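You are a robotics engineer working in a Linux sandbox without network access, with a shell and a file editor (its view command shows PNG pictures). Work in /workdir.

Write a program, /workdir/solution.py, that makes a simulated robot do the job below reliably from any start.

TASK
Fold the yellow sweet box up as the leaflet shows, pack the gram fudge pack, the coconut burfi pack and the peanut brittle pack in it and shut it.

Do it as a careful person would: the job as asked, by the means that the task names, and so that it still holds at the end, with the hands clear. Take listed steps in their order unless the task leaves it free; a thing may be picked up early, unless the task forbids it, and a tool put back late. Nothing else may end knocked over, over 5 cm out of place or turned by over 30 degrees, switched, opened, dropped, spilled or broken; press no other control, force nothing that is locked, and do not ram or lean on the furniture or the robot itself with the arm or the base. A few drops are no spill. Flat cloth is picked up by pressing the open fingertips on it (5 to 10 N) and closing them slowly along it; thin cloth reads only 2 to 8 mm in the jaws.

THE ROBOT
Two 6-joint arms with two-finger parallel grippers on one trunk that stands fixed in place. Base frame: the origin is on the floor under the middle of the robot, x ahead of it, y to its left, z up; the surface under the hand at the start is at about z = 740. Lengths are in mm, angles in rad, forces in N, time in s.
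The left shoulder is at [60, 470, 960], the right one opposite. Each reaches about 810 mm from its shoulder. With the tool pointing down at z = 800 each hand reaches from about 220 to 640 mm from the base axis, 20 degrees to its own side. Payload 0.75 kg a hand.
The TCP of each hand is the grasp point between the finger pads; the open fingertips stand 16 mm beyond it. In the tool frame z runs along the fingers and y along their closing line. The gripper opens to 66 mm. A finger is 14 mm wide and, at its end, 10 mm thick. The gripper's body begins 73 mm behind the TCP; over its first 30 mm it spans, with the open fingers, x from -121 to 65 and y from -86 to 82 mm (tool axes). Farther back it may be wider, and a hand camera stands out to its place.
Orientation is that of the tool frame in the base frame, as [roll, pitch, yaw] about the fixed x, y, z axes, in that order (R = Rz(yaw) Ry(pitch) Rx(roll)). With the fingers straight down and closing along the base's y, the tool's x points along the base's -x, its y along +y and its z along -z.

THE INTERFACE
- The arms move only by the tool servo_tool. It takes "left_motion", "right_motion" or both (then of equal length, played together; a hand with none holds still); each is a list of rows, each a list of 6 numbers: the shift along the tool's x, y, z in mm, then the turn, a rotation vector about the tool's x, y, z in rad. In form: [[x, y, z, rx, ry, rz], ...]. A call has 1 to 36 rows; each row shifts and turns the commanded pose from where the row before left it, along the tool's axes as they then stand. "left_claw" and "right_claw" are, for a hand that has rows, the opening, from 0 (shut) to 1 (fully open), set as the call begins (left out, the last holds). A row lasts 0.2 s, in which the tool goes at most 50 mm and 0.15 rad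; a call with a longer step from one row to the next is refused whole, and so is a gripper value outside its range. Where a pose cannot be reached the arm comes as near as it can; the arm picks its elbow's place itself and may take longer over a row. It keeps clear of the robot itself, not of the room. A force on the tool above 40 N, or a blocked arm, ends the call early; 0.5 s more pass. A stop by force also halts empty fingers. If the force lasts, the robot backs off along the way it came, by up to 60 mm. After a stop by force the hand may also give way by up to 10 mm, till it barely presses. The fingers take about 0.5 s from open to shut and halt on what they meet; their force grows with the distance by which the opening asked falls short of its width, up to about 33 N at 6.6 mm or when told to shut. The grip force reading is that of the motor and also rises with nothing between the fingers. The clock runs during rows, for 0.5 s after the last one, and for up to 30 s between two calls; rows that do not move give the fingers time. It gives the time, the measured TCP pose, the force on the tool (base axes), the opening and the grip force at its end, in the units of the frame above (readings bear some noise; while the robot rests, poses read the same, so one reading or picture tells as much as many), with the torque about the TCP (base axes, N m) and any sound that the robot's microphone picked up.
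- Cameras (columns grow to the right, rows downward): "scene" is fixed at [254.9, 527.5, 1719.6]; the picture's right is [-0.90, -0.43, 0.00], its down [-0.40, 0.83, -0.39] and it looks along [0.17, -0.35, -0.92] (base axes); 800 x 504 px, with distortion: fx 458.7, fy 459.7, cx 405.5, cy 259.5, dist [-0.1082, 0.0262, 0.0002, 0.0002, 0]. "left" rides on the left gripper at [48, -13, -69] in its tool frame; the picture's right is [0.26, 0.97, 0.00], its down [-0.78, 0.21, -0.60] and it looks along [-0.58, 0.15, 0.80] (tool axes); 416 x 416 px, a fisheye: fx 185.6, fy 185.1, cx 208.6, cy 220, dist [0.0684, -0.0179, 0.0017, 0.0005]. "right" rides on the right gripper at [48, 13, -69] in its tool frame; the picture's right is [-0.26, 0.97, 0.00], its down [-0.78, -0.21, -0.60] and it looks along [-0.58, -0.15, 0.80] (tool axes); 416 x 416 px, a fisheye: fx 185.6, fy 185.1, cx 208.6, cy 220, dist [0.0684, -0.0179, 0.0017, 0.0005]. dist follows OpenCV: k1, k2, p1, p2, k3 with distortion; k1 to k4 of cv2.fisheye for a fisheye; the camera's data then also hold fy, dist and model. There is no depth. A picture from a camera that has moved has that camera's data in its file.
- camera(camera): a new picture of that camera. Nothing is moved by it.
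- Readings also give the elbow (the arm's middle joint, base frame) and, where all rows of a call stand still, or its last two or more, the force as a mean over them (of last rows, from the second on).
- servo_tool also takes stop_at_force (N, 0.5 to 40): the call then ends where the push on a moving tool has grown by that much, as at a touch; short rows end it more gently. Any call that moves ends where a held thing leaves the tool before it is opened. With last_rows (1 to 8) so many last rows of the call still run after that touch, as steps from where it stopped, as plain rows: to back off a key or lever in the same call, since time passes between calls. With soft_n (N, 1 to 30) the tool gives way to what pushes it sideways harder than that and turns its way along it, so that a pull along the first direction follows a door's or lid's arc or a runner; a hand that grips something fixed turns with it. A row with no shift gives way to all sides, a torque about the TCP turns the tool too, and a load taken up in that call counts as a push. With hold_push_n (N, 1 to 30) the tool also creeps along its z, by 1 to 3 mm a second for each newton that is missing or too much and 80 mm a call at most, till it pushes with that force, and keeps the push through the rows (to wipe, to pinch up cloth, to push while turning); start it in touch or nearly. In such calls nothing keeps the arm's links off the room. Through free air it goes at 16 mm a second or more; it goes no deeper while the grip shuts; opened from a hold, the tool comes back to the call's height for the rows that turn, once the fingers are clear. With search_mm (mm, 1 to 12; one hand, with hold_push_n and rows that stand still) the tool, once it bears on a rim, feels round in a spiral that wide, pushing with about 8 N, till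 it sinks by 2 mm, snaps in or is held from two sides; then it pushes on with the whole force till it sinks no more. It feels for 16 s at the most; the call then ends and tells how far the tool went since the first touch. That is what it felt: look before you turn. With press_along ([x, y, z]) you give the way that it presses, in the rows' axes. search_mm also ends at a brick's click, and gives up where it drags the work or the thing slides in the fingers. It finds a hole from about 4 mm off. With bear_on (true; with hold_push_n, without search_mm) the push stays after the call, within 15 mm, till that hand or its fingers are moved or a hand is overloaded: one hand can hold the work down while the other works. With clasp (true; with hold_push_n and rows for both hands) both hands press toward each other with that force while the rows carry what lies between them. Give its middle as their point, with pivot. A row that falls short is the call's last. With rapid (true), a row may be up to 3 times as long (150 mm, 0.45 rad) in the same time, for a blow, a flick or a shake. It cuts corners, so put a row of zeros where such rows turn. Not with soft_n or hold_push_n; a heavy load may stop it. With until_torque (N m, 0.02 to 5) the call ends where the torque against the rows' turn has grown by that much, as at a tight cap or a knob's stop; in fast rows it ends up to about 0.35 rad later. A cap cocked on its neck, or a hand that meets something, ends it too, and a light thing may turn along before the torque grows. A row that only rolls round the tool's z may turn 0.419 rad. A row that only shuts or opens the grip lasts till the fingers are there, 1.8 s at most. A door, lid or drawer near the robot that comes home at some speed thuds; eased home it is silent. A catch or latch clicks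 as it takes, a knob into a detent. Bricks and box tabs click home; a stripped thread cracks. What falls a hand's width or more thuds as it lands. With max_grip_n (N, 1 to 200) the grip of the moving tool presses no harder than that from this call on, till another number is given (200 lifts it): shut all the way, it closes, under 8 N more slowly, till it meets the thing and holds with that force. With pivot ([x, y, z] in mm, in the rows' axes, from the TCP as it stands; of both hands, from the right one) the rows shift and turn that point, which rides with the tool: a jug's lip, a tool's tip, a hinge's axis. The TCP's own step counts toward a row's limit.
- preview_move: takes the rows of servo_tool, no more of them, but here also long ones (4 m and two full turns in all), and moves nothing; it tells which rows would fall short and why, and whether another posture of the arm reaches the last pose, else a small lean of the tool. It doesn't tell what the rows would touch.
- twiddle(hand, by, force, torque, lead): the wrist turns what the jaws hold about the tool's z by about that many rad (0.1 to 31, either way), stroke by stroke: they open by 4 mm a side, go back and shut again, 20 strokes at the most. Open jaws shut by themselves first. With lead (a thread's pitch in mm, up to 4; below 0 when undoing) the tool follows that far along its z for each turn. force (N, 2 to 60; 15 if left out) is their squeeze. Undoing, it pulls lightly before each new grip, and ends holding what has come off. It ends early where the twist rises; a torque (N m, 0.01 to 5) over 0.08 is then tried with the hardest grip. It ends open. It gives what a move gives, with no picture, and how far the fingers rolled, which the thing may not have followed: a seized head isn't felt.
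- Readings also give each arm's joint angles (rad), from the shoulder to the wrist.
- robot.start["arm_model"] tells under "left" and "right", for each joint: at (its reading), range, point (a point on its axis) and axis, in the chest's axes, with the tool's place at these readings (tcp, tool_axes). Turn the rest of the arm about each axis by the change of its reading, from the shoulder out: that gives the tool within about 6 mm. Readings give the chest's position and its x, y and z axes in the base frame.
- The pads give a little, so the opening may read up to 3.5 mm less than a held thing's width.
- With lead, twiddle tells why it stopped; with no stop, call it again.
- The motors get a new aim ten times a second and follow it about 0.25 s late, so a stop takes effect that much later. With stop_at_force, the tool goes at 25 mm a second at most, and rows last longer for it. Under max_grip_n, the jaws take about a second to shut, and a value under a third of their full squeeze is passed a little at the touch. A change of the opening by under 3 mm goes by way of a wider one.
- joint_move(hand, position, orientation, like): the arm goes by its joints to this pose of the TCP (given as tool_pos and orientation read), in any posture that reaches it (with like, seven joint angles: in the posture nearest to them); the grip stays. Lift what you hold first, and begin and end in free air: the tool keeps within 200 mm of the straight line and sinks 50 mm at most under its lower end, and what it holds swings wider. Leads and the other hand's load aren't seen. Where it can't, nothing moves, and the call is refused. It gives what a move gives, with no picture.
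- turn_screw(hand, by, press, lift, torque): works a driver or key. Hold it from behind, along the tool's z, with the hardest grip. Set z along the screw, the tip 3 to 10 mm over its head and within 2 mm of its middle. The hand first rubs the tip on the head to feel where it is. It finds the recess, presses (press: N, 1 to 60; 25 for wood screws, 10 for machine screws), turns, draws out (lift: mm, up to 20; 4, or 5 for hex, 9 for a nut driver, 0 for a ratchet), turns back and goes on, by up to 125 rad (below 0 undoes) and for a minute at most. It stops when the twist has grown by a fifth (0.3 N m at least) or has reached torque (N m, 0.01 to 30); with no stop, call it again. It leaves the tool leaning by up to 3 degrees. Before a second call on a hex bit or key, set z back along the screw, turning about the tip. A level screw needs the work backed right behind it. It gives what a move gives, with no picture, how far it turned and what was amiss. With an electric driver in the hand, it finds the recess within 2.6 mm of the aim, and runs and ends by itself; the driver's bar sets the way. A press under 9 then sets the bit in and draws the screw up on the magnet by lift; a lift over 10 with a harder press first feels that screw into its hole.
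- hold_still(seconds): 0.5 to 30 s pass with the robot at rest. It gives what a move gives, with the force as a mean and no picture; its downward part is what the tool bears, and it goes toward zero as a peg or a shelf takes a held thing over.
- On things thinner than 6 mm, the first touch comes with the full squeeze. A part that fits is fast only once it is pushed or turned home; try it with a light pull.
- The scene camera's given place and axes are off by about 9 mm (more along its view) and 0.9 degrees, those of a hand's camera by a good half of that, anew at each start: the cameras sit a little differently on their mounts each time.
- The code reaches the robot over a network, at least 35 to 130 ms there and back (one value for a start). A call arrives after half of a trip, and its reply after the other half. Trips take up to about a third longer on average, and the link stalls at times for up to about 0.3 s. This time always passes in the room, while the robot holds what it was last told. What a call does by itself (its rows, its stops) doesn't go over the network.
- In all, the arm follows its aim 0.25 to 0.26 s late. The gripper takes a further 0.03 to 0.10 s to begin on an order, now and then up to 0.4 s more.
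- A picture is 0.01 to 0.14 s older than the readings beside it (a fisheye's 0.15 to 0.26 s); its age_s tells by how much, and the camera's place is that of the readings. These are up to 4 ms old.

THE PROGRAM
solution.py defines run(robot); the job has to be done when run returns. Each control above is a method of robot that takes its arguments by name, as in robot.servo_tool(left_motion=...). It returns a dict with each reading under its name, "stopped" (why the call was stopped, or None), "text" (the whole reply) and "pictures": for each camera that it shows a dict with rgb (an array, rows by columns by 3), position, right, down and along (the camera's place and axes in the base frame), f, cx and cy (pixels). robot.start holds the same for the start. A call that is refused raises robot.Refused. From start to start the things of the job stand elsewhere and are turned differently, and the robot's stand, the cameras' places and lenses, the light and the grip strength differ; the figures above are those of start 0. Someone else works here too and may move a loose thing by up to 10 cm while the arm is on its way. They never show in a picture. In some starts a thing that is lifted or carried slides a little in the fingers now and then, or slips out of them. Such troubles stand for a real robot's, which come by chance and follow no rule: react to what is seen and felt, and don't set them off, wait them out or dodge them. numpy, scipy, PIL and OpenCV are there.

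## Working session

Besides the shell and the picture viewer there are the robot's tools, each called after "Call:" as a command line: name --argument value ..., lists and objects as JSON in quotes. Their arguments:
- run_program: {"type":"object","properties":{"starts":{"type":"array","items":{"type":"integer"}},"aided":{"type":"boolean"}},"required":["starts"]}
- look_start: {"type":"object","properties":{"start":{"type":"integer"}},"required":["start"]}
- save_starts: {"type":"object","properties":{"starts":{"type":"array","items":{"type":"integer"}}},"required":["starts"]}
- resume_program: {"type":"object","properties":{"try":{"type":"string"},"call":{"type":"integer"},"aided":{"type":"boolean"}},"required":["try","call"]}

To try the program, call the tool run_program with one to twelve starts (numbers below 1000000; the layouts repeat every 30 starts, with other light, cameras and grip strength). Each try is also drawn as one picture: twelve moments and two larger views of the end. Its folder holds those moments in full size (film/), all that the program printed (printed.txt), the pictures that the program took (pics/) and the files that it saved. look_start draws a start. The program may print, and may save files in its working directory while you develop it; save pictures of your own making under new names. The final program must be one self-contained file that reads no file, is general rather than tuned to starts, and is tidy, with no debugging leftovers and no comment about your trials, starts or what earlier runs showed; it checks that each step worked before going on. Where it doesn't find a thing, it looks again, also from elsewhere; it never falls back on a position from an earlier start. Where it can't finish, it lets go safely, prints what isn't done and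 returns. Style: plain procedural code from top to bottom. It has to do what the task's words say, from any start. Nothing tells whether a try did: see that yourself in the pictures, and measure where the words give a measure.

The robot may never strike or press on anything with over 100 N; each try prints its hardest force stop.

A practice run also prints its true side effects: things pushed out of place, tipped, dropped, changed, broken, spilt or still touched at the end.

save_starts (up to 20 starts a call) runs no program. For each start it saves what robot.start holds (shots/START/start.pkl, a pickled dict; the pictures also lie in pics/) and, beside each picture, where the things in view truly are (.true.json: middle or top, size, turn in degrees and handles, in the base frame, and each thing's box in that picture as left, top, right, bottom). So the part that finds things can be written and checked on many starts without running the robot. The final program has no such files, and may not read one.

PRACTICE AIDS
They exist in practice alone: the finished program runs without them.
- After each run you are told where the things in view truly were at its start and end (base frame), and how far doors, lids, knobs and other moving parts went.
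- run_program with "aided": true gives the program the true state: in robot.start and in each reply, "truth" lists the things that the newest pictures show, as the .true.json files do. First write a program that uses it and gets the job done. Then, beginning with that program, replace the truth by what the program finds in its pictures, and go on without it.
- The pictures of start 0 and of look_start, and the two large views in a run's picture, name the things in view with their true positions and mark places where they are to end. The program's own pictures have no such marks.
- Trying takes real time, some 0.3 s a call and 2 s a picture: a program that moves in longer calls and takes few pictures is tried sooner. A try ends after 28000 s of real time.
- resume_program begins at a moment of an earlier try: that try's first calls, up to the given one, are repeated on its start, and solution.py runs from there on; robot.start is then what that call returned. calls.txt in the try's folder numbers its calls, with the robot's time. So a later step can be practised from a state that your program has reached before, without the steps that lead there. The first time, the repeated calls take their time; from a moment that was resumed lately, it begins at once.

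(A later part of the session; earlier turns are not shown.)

```bash
cd /workdir; ls; wc -l src/* dev/*.py
```

```text
b
ck
dev
lastlog
pics
runs
shots
solution.py
src
start0
tmp
tr
  320 src/a_arm.py
  232 src/b_cam.py
   62 src/c_survey.py
   51 src/d_box.py
  312 src/f_fold.py
   50 dev/dry.py
   15 dev/e1.py
   19 dev/e10.py
   32 dev/e11.py
   24 dev/e12.py
   23 dev/e13.py
   26 dev/e14.py
   37 dev/e15.py
    9 dev/e16.py
   15 dev/e17.py
   12 dev/e18.py
    7 dev/e19.py
   18 dev/e2.py
   23 dev/e3.py
   24 dev/e4.py
   25 dev/e5.py
   21 dev/e6.py
   14 dev/e7.py
    7 dev/e8.py
   27 dev/e9.py
   96 dev/h.py
   96 dev/lib0.py
   23 dev/lib1.py
   15 dev/mont.py
   22 dev/off.py
   44 dev/p0.py
   94 dev/vis0.py
 1795 total
```

```bash
cd /workdir; cat src/a_arm.py
```

```text
"""Folds the yellow sweet box, packs the three sweet packs in it and shuts it.

Lengths are in mm. Poses are 4 x 4 matrices. The box frame has its origin in the
middle of the box's floor, x to the right and y toward the lid.
"""
import cv2
import numpy as np
from scipy.ndimage import map_coordinates
from scipy.optimize import least_squares
from scipy.spatial.transform import Rotation, Slerp

TABLE = 740.0
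HANDS = ("left", "right")
SIDE = {"left": -1.0, "right": 1.0}
UP = np.array([0.0, 0.0, 1.0])

UPPER_ARM, ELBOW_OFFSET, FOREARM, HAND_LENGTH = 300.0, 59.55, 300.0, 199.7
JOINT_LOW = np.array([-3.0, -1.8, 0.3, -3.0, 0.15, -3.0])
JOINT_HIGH = np.array([3.0, 1.18, 3.05, 3.0, 2.15, 3.0])
JOINT_STIFFNESS = np.array([43.0, 265.0, 227.0, 10.4, 37.0, 10.4])
JOINT_LAG = np.radians([0.15, 1.1, 0.27, 0.15, 0.22, 0.15])
TIP, PAD, OPENING = 16.0, 10.0, 66.0

world = {}


class Trouble(Exception):
    """A step did not work and cannot be put right."""


# ---------------------------------------------------------------- geometry

def unit(v):
    v = np.asarray(v, float)
    return v / np.linalg.norm(v)


def sind(degrees):
    return np.sin(np.radians(degrees))


def cosd(degrees):
    return np.cos(np.radians(degrees))


def wrap(degrees):
    return (degrees + 180.0) % 360.0 - 180.0


def rot_y(a):
    c, s = np.cos(a), np.sin(a)
    return np.array([[c, 0, s], [0, 1, 0], [-s, 0, c]])


def rot_z(a):
    c, s = np.cos(a), np.sin(a)
    return np.array([[c, -s, 0], [s, c, 0], [0, 0, 1]])


def rotation(vector):
    return cv2.Rodrigues(np.asarray(vector, float))[0]


def rotation_vector(matrix):
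    return Rotation.from_matrix(matrix).as_rotvec()


def pose(position=(0, 0, 0), axes=np.eye(3)):
    result = np.eye(4)
    result[:3, :3], result[:3, 3] = axes, position
    return result


def inverse(p):
    return pose(-p[:3, :3].T @ p[:3, 3], p[:3, :3].T)


def apply(p, points):
    return np.asarray(points, float) @ p[:3, :3].T + p[:3, 3]


def turn_about(point, axis, degrees):
    axes = rotation(unit(axis) * np.radians(degrees))
    return pose(point - axes @ np.asarray(point, float), axes)


def flat_pose(x, y, yaw, z=TABLE):
    return pose((x, y, z), rot_z(np.radians(yaw)))


def tool_axes(along, closing):
    z = unit(along)
    y = unit(closing - z * (np.asarray(closing, float) @ z))
    return np.column_stack([np.cross(y, z), y, z])


def leaning(heading, tilt):
    """The direction that points down, tilted toward a heading."""
    return np.array([cosd(heading) * sind(tilt), sind(heading) * sind(tilt), -cosd(tilt)])


def tool_at(point, axes, spot=(0, 0, TIP)):
    """The tool pose that puts a spot of the tool on a point."""
    return pose(np.asarray(point, float) - axes @ np.asarray(spot, float), axes)


def raised(p, height):
    return pose(UP * height) @ p


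# ---------------------------------------------------------------- the arms

def arm_points(hand, q):
    """The tool pose, the elbow and the wrist for these joint angles."""
    axes = rot_z(SIDE[hand] * q[0]) @ rot_y(q[1])
    elbow = world["shoulder"][hand] + axes @ [ELBOW_OFFSET, 0, UPPER_ARM]
    axes = axes @ rot_y(q[2])
    wrist = elbow + axes[:, 2] * FOREARM
    axes = axes @ rot_z(SIDE[hand] * q[3]) @ rot_y(q[4]) @ rot_z(SIDE[hand] * q[5])
    return pose(wrist + axes[:, 2] * HAND_LENGTH, axes), elbow, wrist


def forward(hand, q):
    return arm_points(hand, q)[0]


def joints_for(hand, p):
    """The joint angles for a tool pose; beyond reach, those of the stretched arm."""
    wrist = p[:3, 3] - p[:3, 2] * HAND_LENGTH - world["shoulder"][hand]
    upper, skew = np.hypot(ELBOW_OFFSET, UPPER_ARM), np.arctan2(ELBOW_OFFSET, UPPER_ARM)
    bend = np.arccos(np.clip((wrist @ wrist - upper ** 2 - FOREARM ** 2) / (2 * upper * FOREARM), -1, 1))
    heading = np.arctan2(wrist[1], wrist[0])
    lift = (np.arctan2(np.hypot(wrist[0], wrist[1]), wrist[2]) - skew
            - np.arctan2(FOREARM * np.sin(bend), upper + FOREARM * np.cos(bend)))
    m = (rot_z(heading) @ rot_y(lift + bend + skew)).T @ p[:3, :3]
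    s = SIDE[hand]
    return np.array([s * heading, lift, bend + skew, s * np.arctan2(m[1, 2], m[0, 2]),
                     np.arccos(np.clip(m[2, 2], -1, 1)), s * np.arctan2(m[2, 1], -m[2, 0])])


def room_in_joints(hand, poses):
    """How far (rad) the joints stay from their ends through these poses; below 0 they are out of reach."""
    q = np.array([joints_for(hand, p) for p in poses])
    if np.any(np.abs(np.diff(q, axis=0)) > np.pi):
        return -1.0
    return min((q - JOINT_LOW).min(), (JOINT_HIGH - q).min())


def jacobian(hand, q):
    """The tool's shift (m) and turn per joint angle."""
    here = forward(hand, q)
    columns = []
    for step in 1e-5 * np.eye(6):
        there = forward(hand, q + step)
        spin = there[:3, :3] @ here[:3, :3].T
        columns.append(np.r_[(there[:3, 3] - here[:3, 3]) / 1000, spin[2, 1], spin[0, 2], spin[1, 0]] / 1e-5)
    return np.array(columns).T


def read_pose(hand):
    reply = world["reply"]
    return pose(reply[hand + "_tool_pos"], Rotation.from_euler("xyz", reply[hand + "_orientation"]).as_matrix())


def read_joints(hand):
    coarse = np.delete(world["reply"][hand + "_joint angles"], 2)
    fine = joints_for(hand, read_pose(hand))
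    return fine if np.abs(fine - coarse).max() < 0.02 else coarse


def true_joints(hand):
    return read_joints(hand) + world["offset"][hand]


def true_pose(hand):
    return forward(hand, true_joints(hand))


def aimed_pose(hand):
    return forward(hand, world["aim"][hand])


def gap(hand):
    return world["reply"][hand + "_finger_gap"]


def friction_and_sag(hand, q):
    """How far each joint lags behind its command, and how far the weight pulls it."""
    tool, elbow, wrist = arm_points(hand, q)
    out = rot_z(SIDE[hand] * q[0])[:, 0]
    levers = (np.array([elbow, wrist, tool[:3, 3]]) - world["shoulder"][hand]) @ out
    load = levers @ [0.0092, 0.0092, 0.004]
    return JOINT_LAG, np.radians([0, 0.2 * load - 0.95, 0.1, 0, 0, 0])


def start_arms(robot):
    start = robot.start
    world.update(robot=robot, reply=start, sounds="", pinned={})
    world["shoulder"] = {h: np.array(start["arm_model"][h]["point"][1]) + [0, 0, 960] for h in HANDS}
    for key in ("offset", "lead", "trim"):
        world[key] = {h: np.zeros(6) for h in HANDS}
    world["push"] = {h: np.zeros(3) for h in HANDS}
    world["spot"] = {h: np.zeros(3) for h in HANDS}
    world["aim"] = {h: read_joints(h) for h in HANDS}
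    world["command"] = {h: read_pose(h) for h in HANDS}


def between(a, b, count):
    turns = Slerp([0, 1], Rotation.from_matrix([a[:3, :3], b[:3, :3]]))
    return [pose(a[:3, 3] + (b[:3, 3] - a[:3, 3]) * t, turns(t).as_matrix())
            for t in np.arange(1, count + 1) / count]


def steps_between(a, b, step, turn):
    angle = np.linalg.norm(rotation_vector(a[:3, :3].T @ b[:3, :3]))
    return max(1, int(np.ceil(max(np.linalg.norm(b[:3, 3] - a[:3, 3]) / step, angle / turn) - 1e-6)))


def joint_path(hand, poses, step=25.0, turn=0.1):
    """Joint angles along straight lines through the poses."""
    way = [aimed_pose(hand)]
    for goal in poses:
        way += between(way[-1], goal, steps_between(way[-1], goal, step, turn))
    if len(way) > 1 and room_in_joints(hand, way[1:]) < 0:
        raise Trouble(f"the {hand} arm cannot reach where it is needed")
    return [joints_for(hand, p) for p in way[1:]]


def spring_for(hand, q, force):
    """How far the joints give way when the hand presses with this force at its spot of contact."""
    lever = forward(hand, q)[:3, :3] @ world["spot"][hand] / 1000
    return jacobian(hand, q).T @ np.r_[force, np.cross(lever, force)] / JOINT_STIFFNESS


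def command_for(hand, q):
    """The pose to command so that the soft joints come to q and press with the hand's push."""
    lag, sag = friction_and_sag(hand, q)
    world["lead"][hand] = np.clip(world["lead"][hand] + 12 * (q - world["aim"][hand]), -lag, lag)
    world["aim"][hand] = q
    spring = spring_for(hand, q, world["push"][hand])
    return forward(hand, q - world["offset"][hand] + world["lead"][hand] + world["trim"][hand] + spring - sag)


def play(paths, grips=None, parts=1, **options):
    """Plays joint paths, one entry a row. Returns False if the robot stopped them early."""
    count = max(len(path) for path in paths.values())
    rows = {hand: [] for hand in paths}
    for i in range(count):
        goals = {h: command_for(h, path[min(i, len(path) - 1)]) for h, path in paths.items()}
        pieces = max(parts, *(steps_between(world["command"][h], goals[h], 48.0, 0.145) for h in paths))
        for hand in paths:
            for p in between(world["command"][hand], goals[hand], pieces):
                step = inverse(world["command"][hand]) @ p
                rows[hand].append(np.r_[step[:3, 3], rotation_vector(step[:3, :3])].tolist())
                world["command"][hand] = p
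    for first in range(0, max(len(r) for r in rows.values()), 36):
        call = {hand + "_motion": rows[hand][first:first + 36] for hand in paths}
        for hand, width in (grips or {}).items():
            call[hand + "_claw"] = float(np.clip(width / OPENING, 0, 1))
        world["reply"] = reply = world["robot"].servo_tool(**call, **options)
        world["sounds"] += str(reply.get("sound", ""))
        if reply["stopped"] or any("out of reach" in key for key in reply):
            for hand in paths:
                world["command"][hand] = read_pose(hand)
                world["aim"][hand] = true_joints(hand)
                world["lead"][hand], world["trim"][hand] = np.zeros(6), np.zeros(6)
                world["push"][hand] = np.zeros(3)
            return False
    return True


def move(hand, *poses, grip=None, step=25.0, turn=0.1, wait=0, **options):
    """Moves a hand along straight lines; the grip (mm) is set as the move begins."""
    path = joint_path(hand, poses, step, turn) or [world["aim"][hand]]
    return play({hand: path + [path[-1]] * wait}, None if grip is None else {hand: grip}, **options)


def set_grip(hand, width, wait=2, **options):
    return move(hand, grip=width, wait=wait, **options)


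def press(hand, force, spot=None):
    """Leans the hand on what it touches with this force (N, base axes) at a spot of the tool."""
    q, before = world["aim"][hand], world["push"][hand]
    if spot is not None:
        world["spot"][hand] = np.asarray(spot, float)
    change = np.asarray(force, float) - before
    world["lead"][hand] = np.clip(world["lead"][hand] + 6 * spring_for(hand, q, change), -JOINT_LAG, JOINT_LAG)
    world["push"][hand] = np.asarray(force, float)
    return play({hand: [q]}, parts=int(np.linalg.norm(change) / 4) + 2)


def settle(hand, tolerance=1.2, tries=3):
    """Trims the command until the hand, in free air, stands where it is aimed."""
    for _ in range(tries):
        q = world["aim"][hand]
        miss = q - true_joints(hand)
        effect = jacobian(hand, q) * miss
        if np.linalg.norm(effect[:3].sum(1)) * 1000 < tolerance and np.linalg.norm(effect[3:].sum(1)) < 0.008:
            return
        matters = np.maximum(np.linalg.norm(effect[:3], axis=0) * 1000, np.abs(miss) * 120) > 0.4 * tolerance
        lead = np.where(matters, np.sign(miss) * friction_and_sag(hand, q)[0], world["lead"][hand])
        onward = matters & (lead * world["lead"][hand] > 0)
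        trim = world["trim"][hand] + np.where(onward, miss, np.where(matters, 0.5 * miss, 0))
        world["trim"][hand], world["lead"][hand] = np.clip(trim, -0.1, 0.1), lead
        move(hand)


def swing_path(hand, goal):
    """A path that is straight in the joints."""
    if room_in_joints(hand, [goal]) < 0:
        raise Trouble(f"the {hand} arm cannot reach where it is needed")
    q, target = world["aim"][hand], joints_for(hand, goal)
    count = int(max(np.abs(target - q).max() / 0.11, np.linalg.norm(goal[:3, 3] - aimed_pose(hand)[:3, 3]) / 32)) + 1
    world["trim"][hand] = np.zeros(6)
    return [q + (target - q) * (i + 1) / count for i in range(count)]


def swing(hand, goal, grip=None):
    return play({hand: swing_path(hand, goal)}, None if grip is None else {hand: grip})
```

```bash
cd /workdir; cat src/d_box.py src/f_fold.py
```

```text
# ---------------------------------------------------------------- the box as a chain of panels

def side_panels(side, s):
    corners = {
        "outer": [(97, -62.2), (169.5, -62.2), (169.5, 62.2), (97, 62.2)],
        "top": [(169.5, -59), (175.3, -59), (175.3, 59), (169.5, 59)],
        "inner": [(175.3, -59), (245.7, -56), (245.7, 56), (175.3, 59)],
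        "front ear": [(94.1, -131.7), (128, -129.5), (151.2, -114.5), (151.2, -66), (94.1, -63.5)],
        "back ear": [(94.1, 63.5), (151.2, 66), (151.2, 115), (128, 130), (94.1, 132)],
        "wing": [(87.5, 137), (98, 137), (110, 141.5), (126.5, 153.5), (151.9, 185), (151.9, 226), (87.5, 249)]}
    parents = {"outer": "floor", "top": side + " outer", "inner": side + " top", "front ear": "front",
               "back ear": "back", "wing": "lid"}
    return {side + " " + name: (parents[name], (s * points[0][0], 0), (s, 0), np.array(points)[::s] * [s, 1])
            for name, points in corners.items()}


# name: parent, a point of the crease, the way the flat panel points from it, corners on the flat blank
PANELS = {
    "floor": (None, (0, 0), (1, 0), np.array([(-97, -61), (97, -61), (97, 61), (-97, 61)])),
    "front": ("floor", (0, -61), (0, -1), np.array([(-94.1, -133.2), (94.1, -133.2), (94.1, -61), (-94.1, -61)])),
    "back": ("floor", (0, 61), (0, 1), np.array([(-94.1, 61), (94.1, 61), (94.1, 133.8), (-94.1, 133.8)])),
    "lid": ("back", (0, 133.8), (0, 1), np.array([(-87.5, 133.8), (87.5, 133.8), (87.5, 253.6), (-87.5, 253.6)])),
    "tuck": ("lid", (0, 253.6), (0, 1), np.array([
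        (-83.7, 253.6), (83.7, 253.6), (83.7, 300), (79.5, 310.5), (73.5, 316.5), (63, 321.2), (-63, 321.2),
        (-73.5, 316.5), (-79.5, 310.5), (-83.7, 300)])),
    **side_panels("left", -1), **side_panels("right", 1)}


def panel_poses(box, folds):
    """For each panel, the pose that takes it from the flat blank to where it is."""
    poses = {"floor": box}
    for name, (parent, point, out, _) in PANELS.items():
        if parent:
            poses[name] = poses[parent] @ turn_about(np.r_[point, CARD / 2], (out[1], -out[0], 0), folds[name])
    return poses


def crease(name, along=0.0, **folds):
    """A frame on a crease: x the way the unfolded panel points, z to its inner side.

    It lies at the blank's coordinate along; folds replace the angles last seen."""
    parent, point, out, _ = PANELS[name]
    point, out = np.r_[point + along * np.abs(out[::-1]), CARD / 2], np.r_[out, 0.0]
    frame = pose(point, np.column_stack([out, np.cross(UP, out), UP]))
    return panel_poses(world["box"], {**world["fold"], **folds})[parent] @ frame


def folded(frame, degrees):
    return frame @ pose(axes=rot_y(-np.radians(degrees)))


# ---------------------------------------------------------------- basic moves

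def pause(seconds):
    world["reply"] = world["robot"].hold_still(seconds=seconds)


def set_down(hand, p, grip, force, spot=(0, 0, TIP)):
    """Brings the fingertips down on a flat surface and leans on it."""
    swing(hand, raised(p, 60), grip=grip)
    move(hand, raised(p, 6))
    settle(hand)
    move(hand, p, step=3)
    press(hand, -force * UP, spot)


def let_up(hand, height=60):
    press(hand, (0, 0, 0))
    move(hand, raised(aimed_pose(hand), height))


def pressing_pose(hand, point):
    """How a hand presses on a point: the left upright, the right slanting as far as its reach needs."""
    out = np.asarray(point)[:2] - world["shoulder"][hand][:2]
    if hand == "left":
        return tool_at(point, tool_axes(-UP, (-1, 0, 0)))
    heading = np.degrees(np.arctan2(out[1], out[0])) + np.interp(point[0], (290, 360), (20, 0))
    tilt = np.interp(np.linalg.norm(out), (630, 715), (28, 44))
    return tool_at(point, tool_axes(leaning(heading, tilt), leaning(heading + 90, 90)), (7, 0, TIP))


def pin(hand, spot, force, grip=0.0):
    """Pins a spot of the flat card to the table."""
    tip = (7 * (hand == "right"), 0, TIP)
    set_down(hand, pressing_pose(hand, apply(world["box"], (*spot, CARD))), grip, force, tip)
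    world["pinned"][hand] = np.r_[spot, apply(true_pose(hand), tip)[2] - TABLE]


def slide(hands, goal, force=6.0):
    """Slides the card under the pinning fingertips toward the goal."""
    def way(hand, boxes, lag=0):
        return [joints_for(hand, pressing_pose(hand, apply(box, world["pinned"][hand]) + lag)) for box in boxes]

    def touched(hand):
        return apply(true_pose(hand), world["spot"][hand])

    boxes = between(world["box"], goal, steps_between(world["box"], goal, 8.0, 0.03))
    for hand in hands:
        shift = apply(goal, world["pinned"][hand]) - touched(hand)
        press(hand, force * (0.2 * shift / max(np.linalg.norm(shift), 40) - UP))
    play({hand: way(hand, boxes) for hand in hands})
    lags = {hand: (apply(goal, world["pinned"][hand]) - touched(hand)) * (1, 1, 0) for hand in hands}
    play({hand: way(hand, [goal] * 4, lags[hand]) for hand in hands})
    for hand in hands:
        world["push"][hand] = -force * UP
    play({hand: way(hand, [goal] * 3) for hand in hands})
    world["box"] = goal


def viewpoint(x, y):
    """The left hand upright over a point of the box, given as if its left side faced the left."""
    s = facing()
    return world["box"] @ tool_at((s * x, y, 170), tool_axes(-UP, (0, -s, 0)))


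def facing():
    """1 while the box's lid is away from the robot, -1 when the box is turned round."""
    return 1.0 if world["box"][0, 1] > 0 else -1.0


def stand_by():
    swing("left", viewpoint(-110, -60), grip=OPENING)


def look_round(y=0.0):
    pictures = []
    for p in (viewpoint(-110, y - 60), viewpoint(50, y - 90)):
        swing("left", p, grip=OPENING)
        pictures.append(look("left"))
    stand_by()
    return pictures


def finger_on(name, along, bulk):
    """The pose of the shut fingers as a function of where their leading edge is, out from a crease and above it.

    The hand's bulky side points along the box's direction bulk."""
    frame = crease(name, along)
    axes = tool_axes(-UP, np.cross(UP, frame[:3, :3].T @ world["box"][:3, :3] @ bulk))
    leading = -axes[0] * (7, PAD, 0) + (0, 0, TIP)

    def finger(x, z, tilt=0.0):
        return frame @ tool_at((x, 0, z - CARD / 2), rot_y(np.radians(tilt)) @ axes, leading)

    return finger


def lift_edge(name, along, length, bulk, top, push=4.0):
    """Lifts a flat panel: the shut fingers push against its edge, which clings to them as they rise."""
    frame, finger = crease(name, along), finger_on(name, along, bulk)
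    set_down("left", finger(length + 6, 0.3), 0, 2)
    press("left", -2 * UP - push * frame[:3, 0])
    move("left", finger(length - 2, 0.3), step=2)
    world["push"]["left"] = -push * frame[:3, 0]
    move("left", *[finger((length - 2) * cosd(a), (length - 2) * sind(a)) for a in range(2, top + 1, 2)])
    return finger


def crease_up(name, along, length, bulk, top, push=4.0):
    """Lifts a flat panel far enough that it stays clear of the table."""
    finger = lift_edge(name, along, length, bulk, top, push); log(miss('left'), angles())
    world["push"]["left"] = np.zeros(3)
    pause(3)
    move("left", finger(length + 15, length * sind(top)), step=10)
    move("left", raised(aimed_pose("left"), 90))


def wing_grasp(wall, lid, wing):
    frame = folded(crease("left wing", 174, back=wall, lid=lid), wing)
    return frame @ tool_at((32, 0, 0), tool_axes((-cosd(20), sind(20), 0), UP), (0, 0, 7))


def bend_back(start, stages):
    """Takes the left wing in the jaws and leads back wall, lid and wing through stages: their angles and a wait."""
    aside = apply(world["box"], (-185, 20, 160))
    swing("left", pose(aside, wing_grasp(*start)[:3, :3]), grip=46)
    move("left", wing_grasp(*start) @ pose((0, 0, -75)), wing_grasp(*start) @ pose((0, 0, -50)))
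    settle("left")
    move("left", wing_grasp(*start), step=8)
    set_grip("left", 0)
    log("shut", gap("left"), miss("left"))
    for *goal, wait in stages:
        count = int(np.abs(np.subtract(goal, start)).max() / 4) + 2
        move("left", *[wing_grasp(*turns) for turns in np.linspace(start, goal, count)[1:]])
        if wait:
            log(miss("left"), force("left")); pause(wait)
        start = goal
    set_grip("left", 46)
    clear = aimed_pose("left") @ pose((0, 0, -75))
    move("left", clear, pose(aside, clear[:3, :3]))
    stand_by()


def raise_back_wall():
    crease_up("left wing", 205, 64.4, (0, 1, 0), 42)
    observe(200)
    bend_back((0, 0, 52), [(45, 0, 40, 0), (90, -10, 15, 0), (140, -28, -28, 0), (155, -38, -38, 3),
                           (161, -41, -41, 3), (167, -44, -42, 8), (120, -15, -20, 0), (90, 8, 5, 0)])


def overfold_back_wall(peak):
    """Folds the back wall well over and holds it there, so that it springs back to upright."""
    start = [world["fold"][name] for name in ("back", "lid", "left wing")]
    bend_back(start, [(peak, -15, -30, 10), (87, -3, -15, 0)])


def behind_front_wall(a):
    """The pose in which the shut fingers hold the front wall at this angle from outside."""
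    finger = finger_on("front", 60, (-1, 0, 0))
    if a < 90:
        return finger(72 * cosd(a), max(3, 72 * sind(a) - 16))
    radius = np.interp(a, (90, 150), (56, 48))
    return finger(radius * cosd(a) + CARD / 2, radius * sind(a) + CARD, np.interp(a, (90, 150), (0, 12)))


def raise_front_wall():
    crease_up("front", 86, 72.2, (-1, 0, 0), 50, 3.0)


def overfold_front_wall(peak):
    """Pushes the raised front wall well over and holds it there, so that it springs back to upright."""
    now = world["fold"]["front"]
    start = pose(-15 * world["box"][:3, 1]) @ behind_front_wall(now)
    swing("left", raised(start, 70), grip=0)
    move("left", start)
    move("left", *map(behind_front_wall, np.linspace(now, peak, 20)), step=10)
    press("left", -4 * UP, (0, 0, TIP)); log(miss("left"), force("left"), angles())
    pause(10); log(miss("left"), angles())
    world["push"]["left"] = np.zeros(3)
    move("left", *map(behind_front_wall, np.linspace(peak, 65, 9)), raised(behind_front_wall(65), 80))


def near_side():
    return "left" if facing() > 0 else "right"


def fold_ear(wall):
    """Pushes an ear of the front or back wall well into the box and holds it there.

    The push is low down, where it hardly tips the wall; the back ear leaves less room, under the wing."""
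    name = f"{near_side()} {wall} ear"
    first, last = {"front": ((-77, 44, -5), (-81, 42, 12)), "back": ((86, 55, 3), (96, 48, 38))}[wall]

    def behind(a, away, radius=48):
        along, tilt, heading = (np.interp(a, (45, 140), pair) for pair in zip(first, last))
        heading = 90 - facing() * (90 - heading)
        axes = tool_axes(leaning(heading, tilt), leaning(heading + 90, 90))
        return tool_at(apply(folded(crease(name, along), a), (radius, 0, -away)), world["box"][:3, :3] @ axes)

    now = world["fold"][name]
    start = behind(now, 26, 72)
    swing("left", pose(apply(world["box"], (-220 * facing(), -40, 150)), start[:3, :3]), grip=0)
    move("left", start @ pose((0, 0, -70)))
    move("left", start, behind(now, 24), step=12)
    move("left", *[behind(a, np.interp(a, (60, 120), (11, 7))) for a in np.linspace(now, 152, 20)], step=10)
    pause(10); log(miss("left"), angles())
    move("left", *[behind(a, 8) for a in (130, 110, 90, 70)], behind(70, 8) @ pose((0, 0, -110)))


def flap_point(outer, top, total, along_inner):
    """A point on the outside of the inner wall, in the frame of the side's crease."""
    def ray(a):
        return np.array([cosd(a), 0, sind(a)])
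    return 72.5 * ray(outer) + 5.8 * ray(outer + top) + along_inner * ray(total) + CARD / 2 * ray(total - 90)


def flap_angles():
    outer, top, inner = (world["fold"][f"{near_side()} {name}"] for name in ("outer", "top", "inner"))
    return outer, top, outer + top + inner


def lift_flap():
    crease_up(near_side() + " top", -10, 76.2, (-facing(), 0, 0), 56)


def curl_flap():
    """Pushes the lifted side flap up and over with the upright fingers."""
    finger = finger_on(near_side() + " outer", -35, (-facing(), 0, 0))
    start = np.array(flap_angles())
    edge = flap_point(*start, 70.4)[::2]
    low = min(edge[1] - 5, 22)
    swing("left", finger(*edge + (15, 60)), grip=0)
    move("left", finger(*edge + (15, -low)))
    path = [flap_point(*a, 70.4)[::2] - (0, low) if a[2] < 90 else flap_point(*a, 70.4 - low)[::2]
            for a in [*np.linspace(start, (25, 8, 105), 10), *np.linspace((25, 8, 105), (82, 8, 152), 10)[1:]]]
    move("left", *[finger(*p) for p in path], step=10)
    pause(8); log(miss("left"), angles())
    move("left", *[finger(*p) for p in path[:5:-2]], finger(*path[5] + (25, 40)))


def nudge_front_wall():
    start = pose(-15 * world["box"][:3, 1]) @ behind_front_wall(min(world["fold"]["front"], 85))
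    swing("left", raised(start, 70), grip=0)
    move("left", start)
    settle("left")
    move("left", behind_front_wall(96), step=4); log(miss("left"), angles())
    move("left", start, raised(start, 90))
    stand_by()


def side_tool(tilt):
    """The frame of the side's crease, and in it the axes of a hand that leans outward by tilt."""
    along, lean = (-30, 15) if facing() > 0 else (-12, 0)
    closing = np.array([cosd(tilt), 0, -sind(tilt)])
    axes = tool_axes(np.cross((0, 1, 0), closing) * cosd(lean) - (0, sind(lean), 0), closing)
    return crease(near_side() + " outer", along), axes


def crease_wall_top():
    """The shut fingers push the side upright just above its upper creases and press the strip between them flat."""
    tip = (7 * (facing() > 0), -PAD, TIP)

    def finger(point, tilt):
        frame, axes = side_tool(tilt)
        return frame @ tool_at(point, axes, tip)

    inward = -side_tool(0)[0][:3, 0]
    way = [finger(flap_point(*state, 10), tilt)
           for *state, tilt in np.linspace((*flap_angles(), 38), (91, 8, 145, 12), 12)]
    swing("left", pose(-60 * inward + 70 * UP) @ way[0], grip=0)
    move("left", pose(-10 * inward) @ way[0])
    settle("left")
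    move("left", *way, step=6); log(miss("left"), angles())
    for top, total, tilt, across, down in ((25, 170, 6, 4, 4), (45, 180, 0, 5, 10), (70, 180, 0, 4, 15), (100, 184, -4, 2, 18)):
        press("left", across * inward - down * UP, tip)
        move("left", finger(flap_point(91, top, total, 10), tilt), step=3, turn=0.05); log(top, miss("left"), force_("left"), angles())
    pause(8); log(miss("left"), angles())
    press("left", (0, 0, 0))
    move("left", raised(aimed_pose("left"), 70))


def roll_side():
    """One finger pushes the outer wall upright, the other the inner wall over, and the jaws shut on both."""
    def fork(point, tilt, width=OPENING):
        frame, axes = side_tool(tilt)
        return frame @ tool_at(point, axes, (0, width / 2, TIP))

    def on_outer(a, off=0.0):
        return np.array([58 * cosd(a) + off * sind(a), 0, 58 * sind(a) - off * cosd(a)])

    inward = -side_tool(0)[0][:3, 0]
    outer, top, total = flap_angles()
    tilt = next((t for t in range(46, 70, 2) if np.dot(
        on_outer(outer, 7) + OPENING * np.array([-cosd(t), 0, sind(t)]) - flap_point(outer, top, total, 0),
        (sind(total), 0, -cosd(total))) > 0), 70)
    start = fork(on_outer(outer, 7), tilt)
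    swing("left", raised(start @ pose((0, 0, -70)), 40), grip=OPENING)
    move("left", start @ pose((0, 0, -60)))
    settle("left")
    move("left", start, *[fork(on_outer(a, 1), t) for a, t in np.linspace((outer, tilt), (91, 46), 10)], step=8); log(tilt, miss("left"), angles())
    press("left", inward, (0, 0, TIP))
    for total in range(190, 271, 10):
        touch = flap_point(90, np.interp(total, (190, 240), (60, 90)), total, 40)
        tilt = min(44, 0.6 * (270 - total))
        width = (CARD / 2 - touch[0]) / cosd(tilt)
        move("left", fork((CARD / 2, 0, touch[2] - width * sind(tilt)), tilt, width), grip=width, step=6); log(total, miss("left"), gap("left"), angles())
    set_grip("left", 0); log(miss("left"), gap("left"), angles())
    press("left", -12 * UP); log(miss("left"), gap("left"), angles())
    press("left", (0, 0, 0))
    set_grip("left", 30)
    move("left", aimed_pose("left") @ pose((0, 0, -90)))
```

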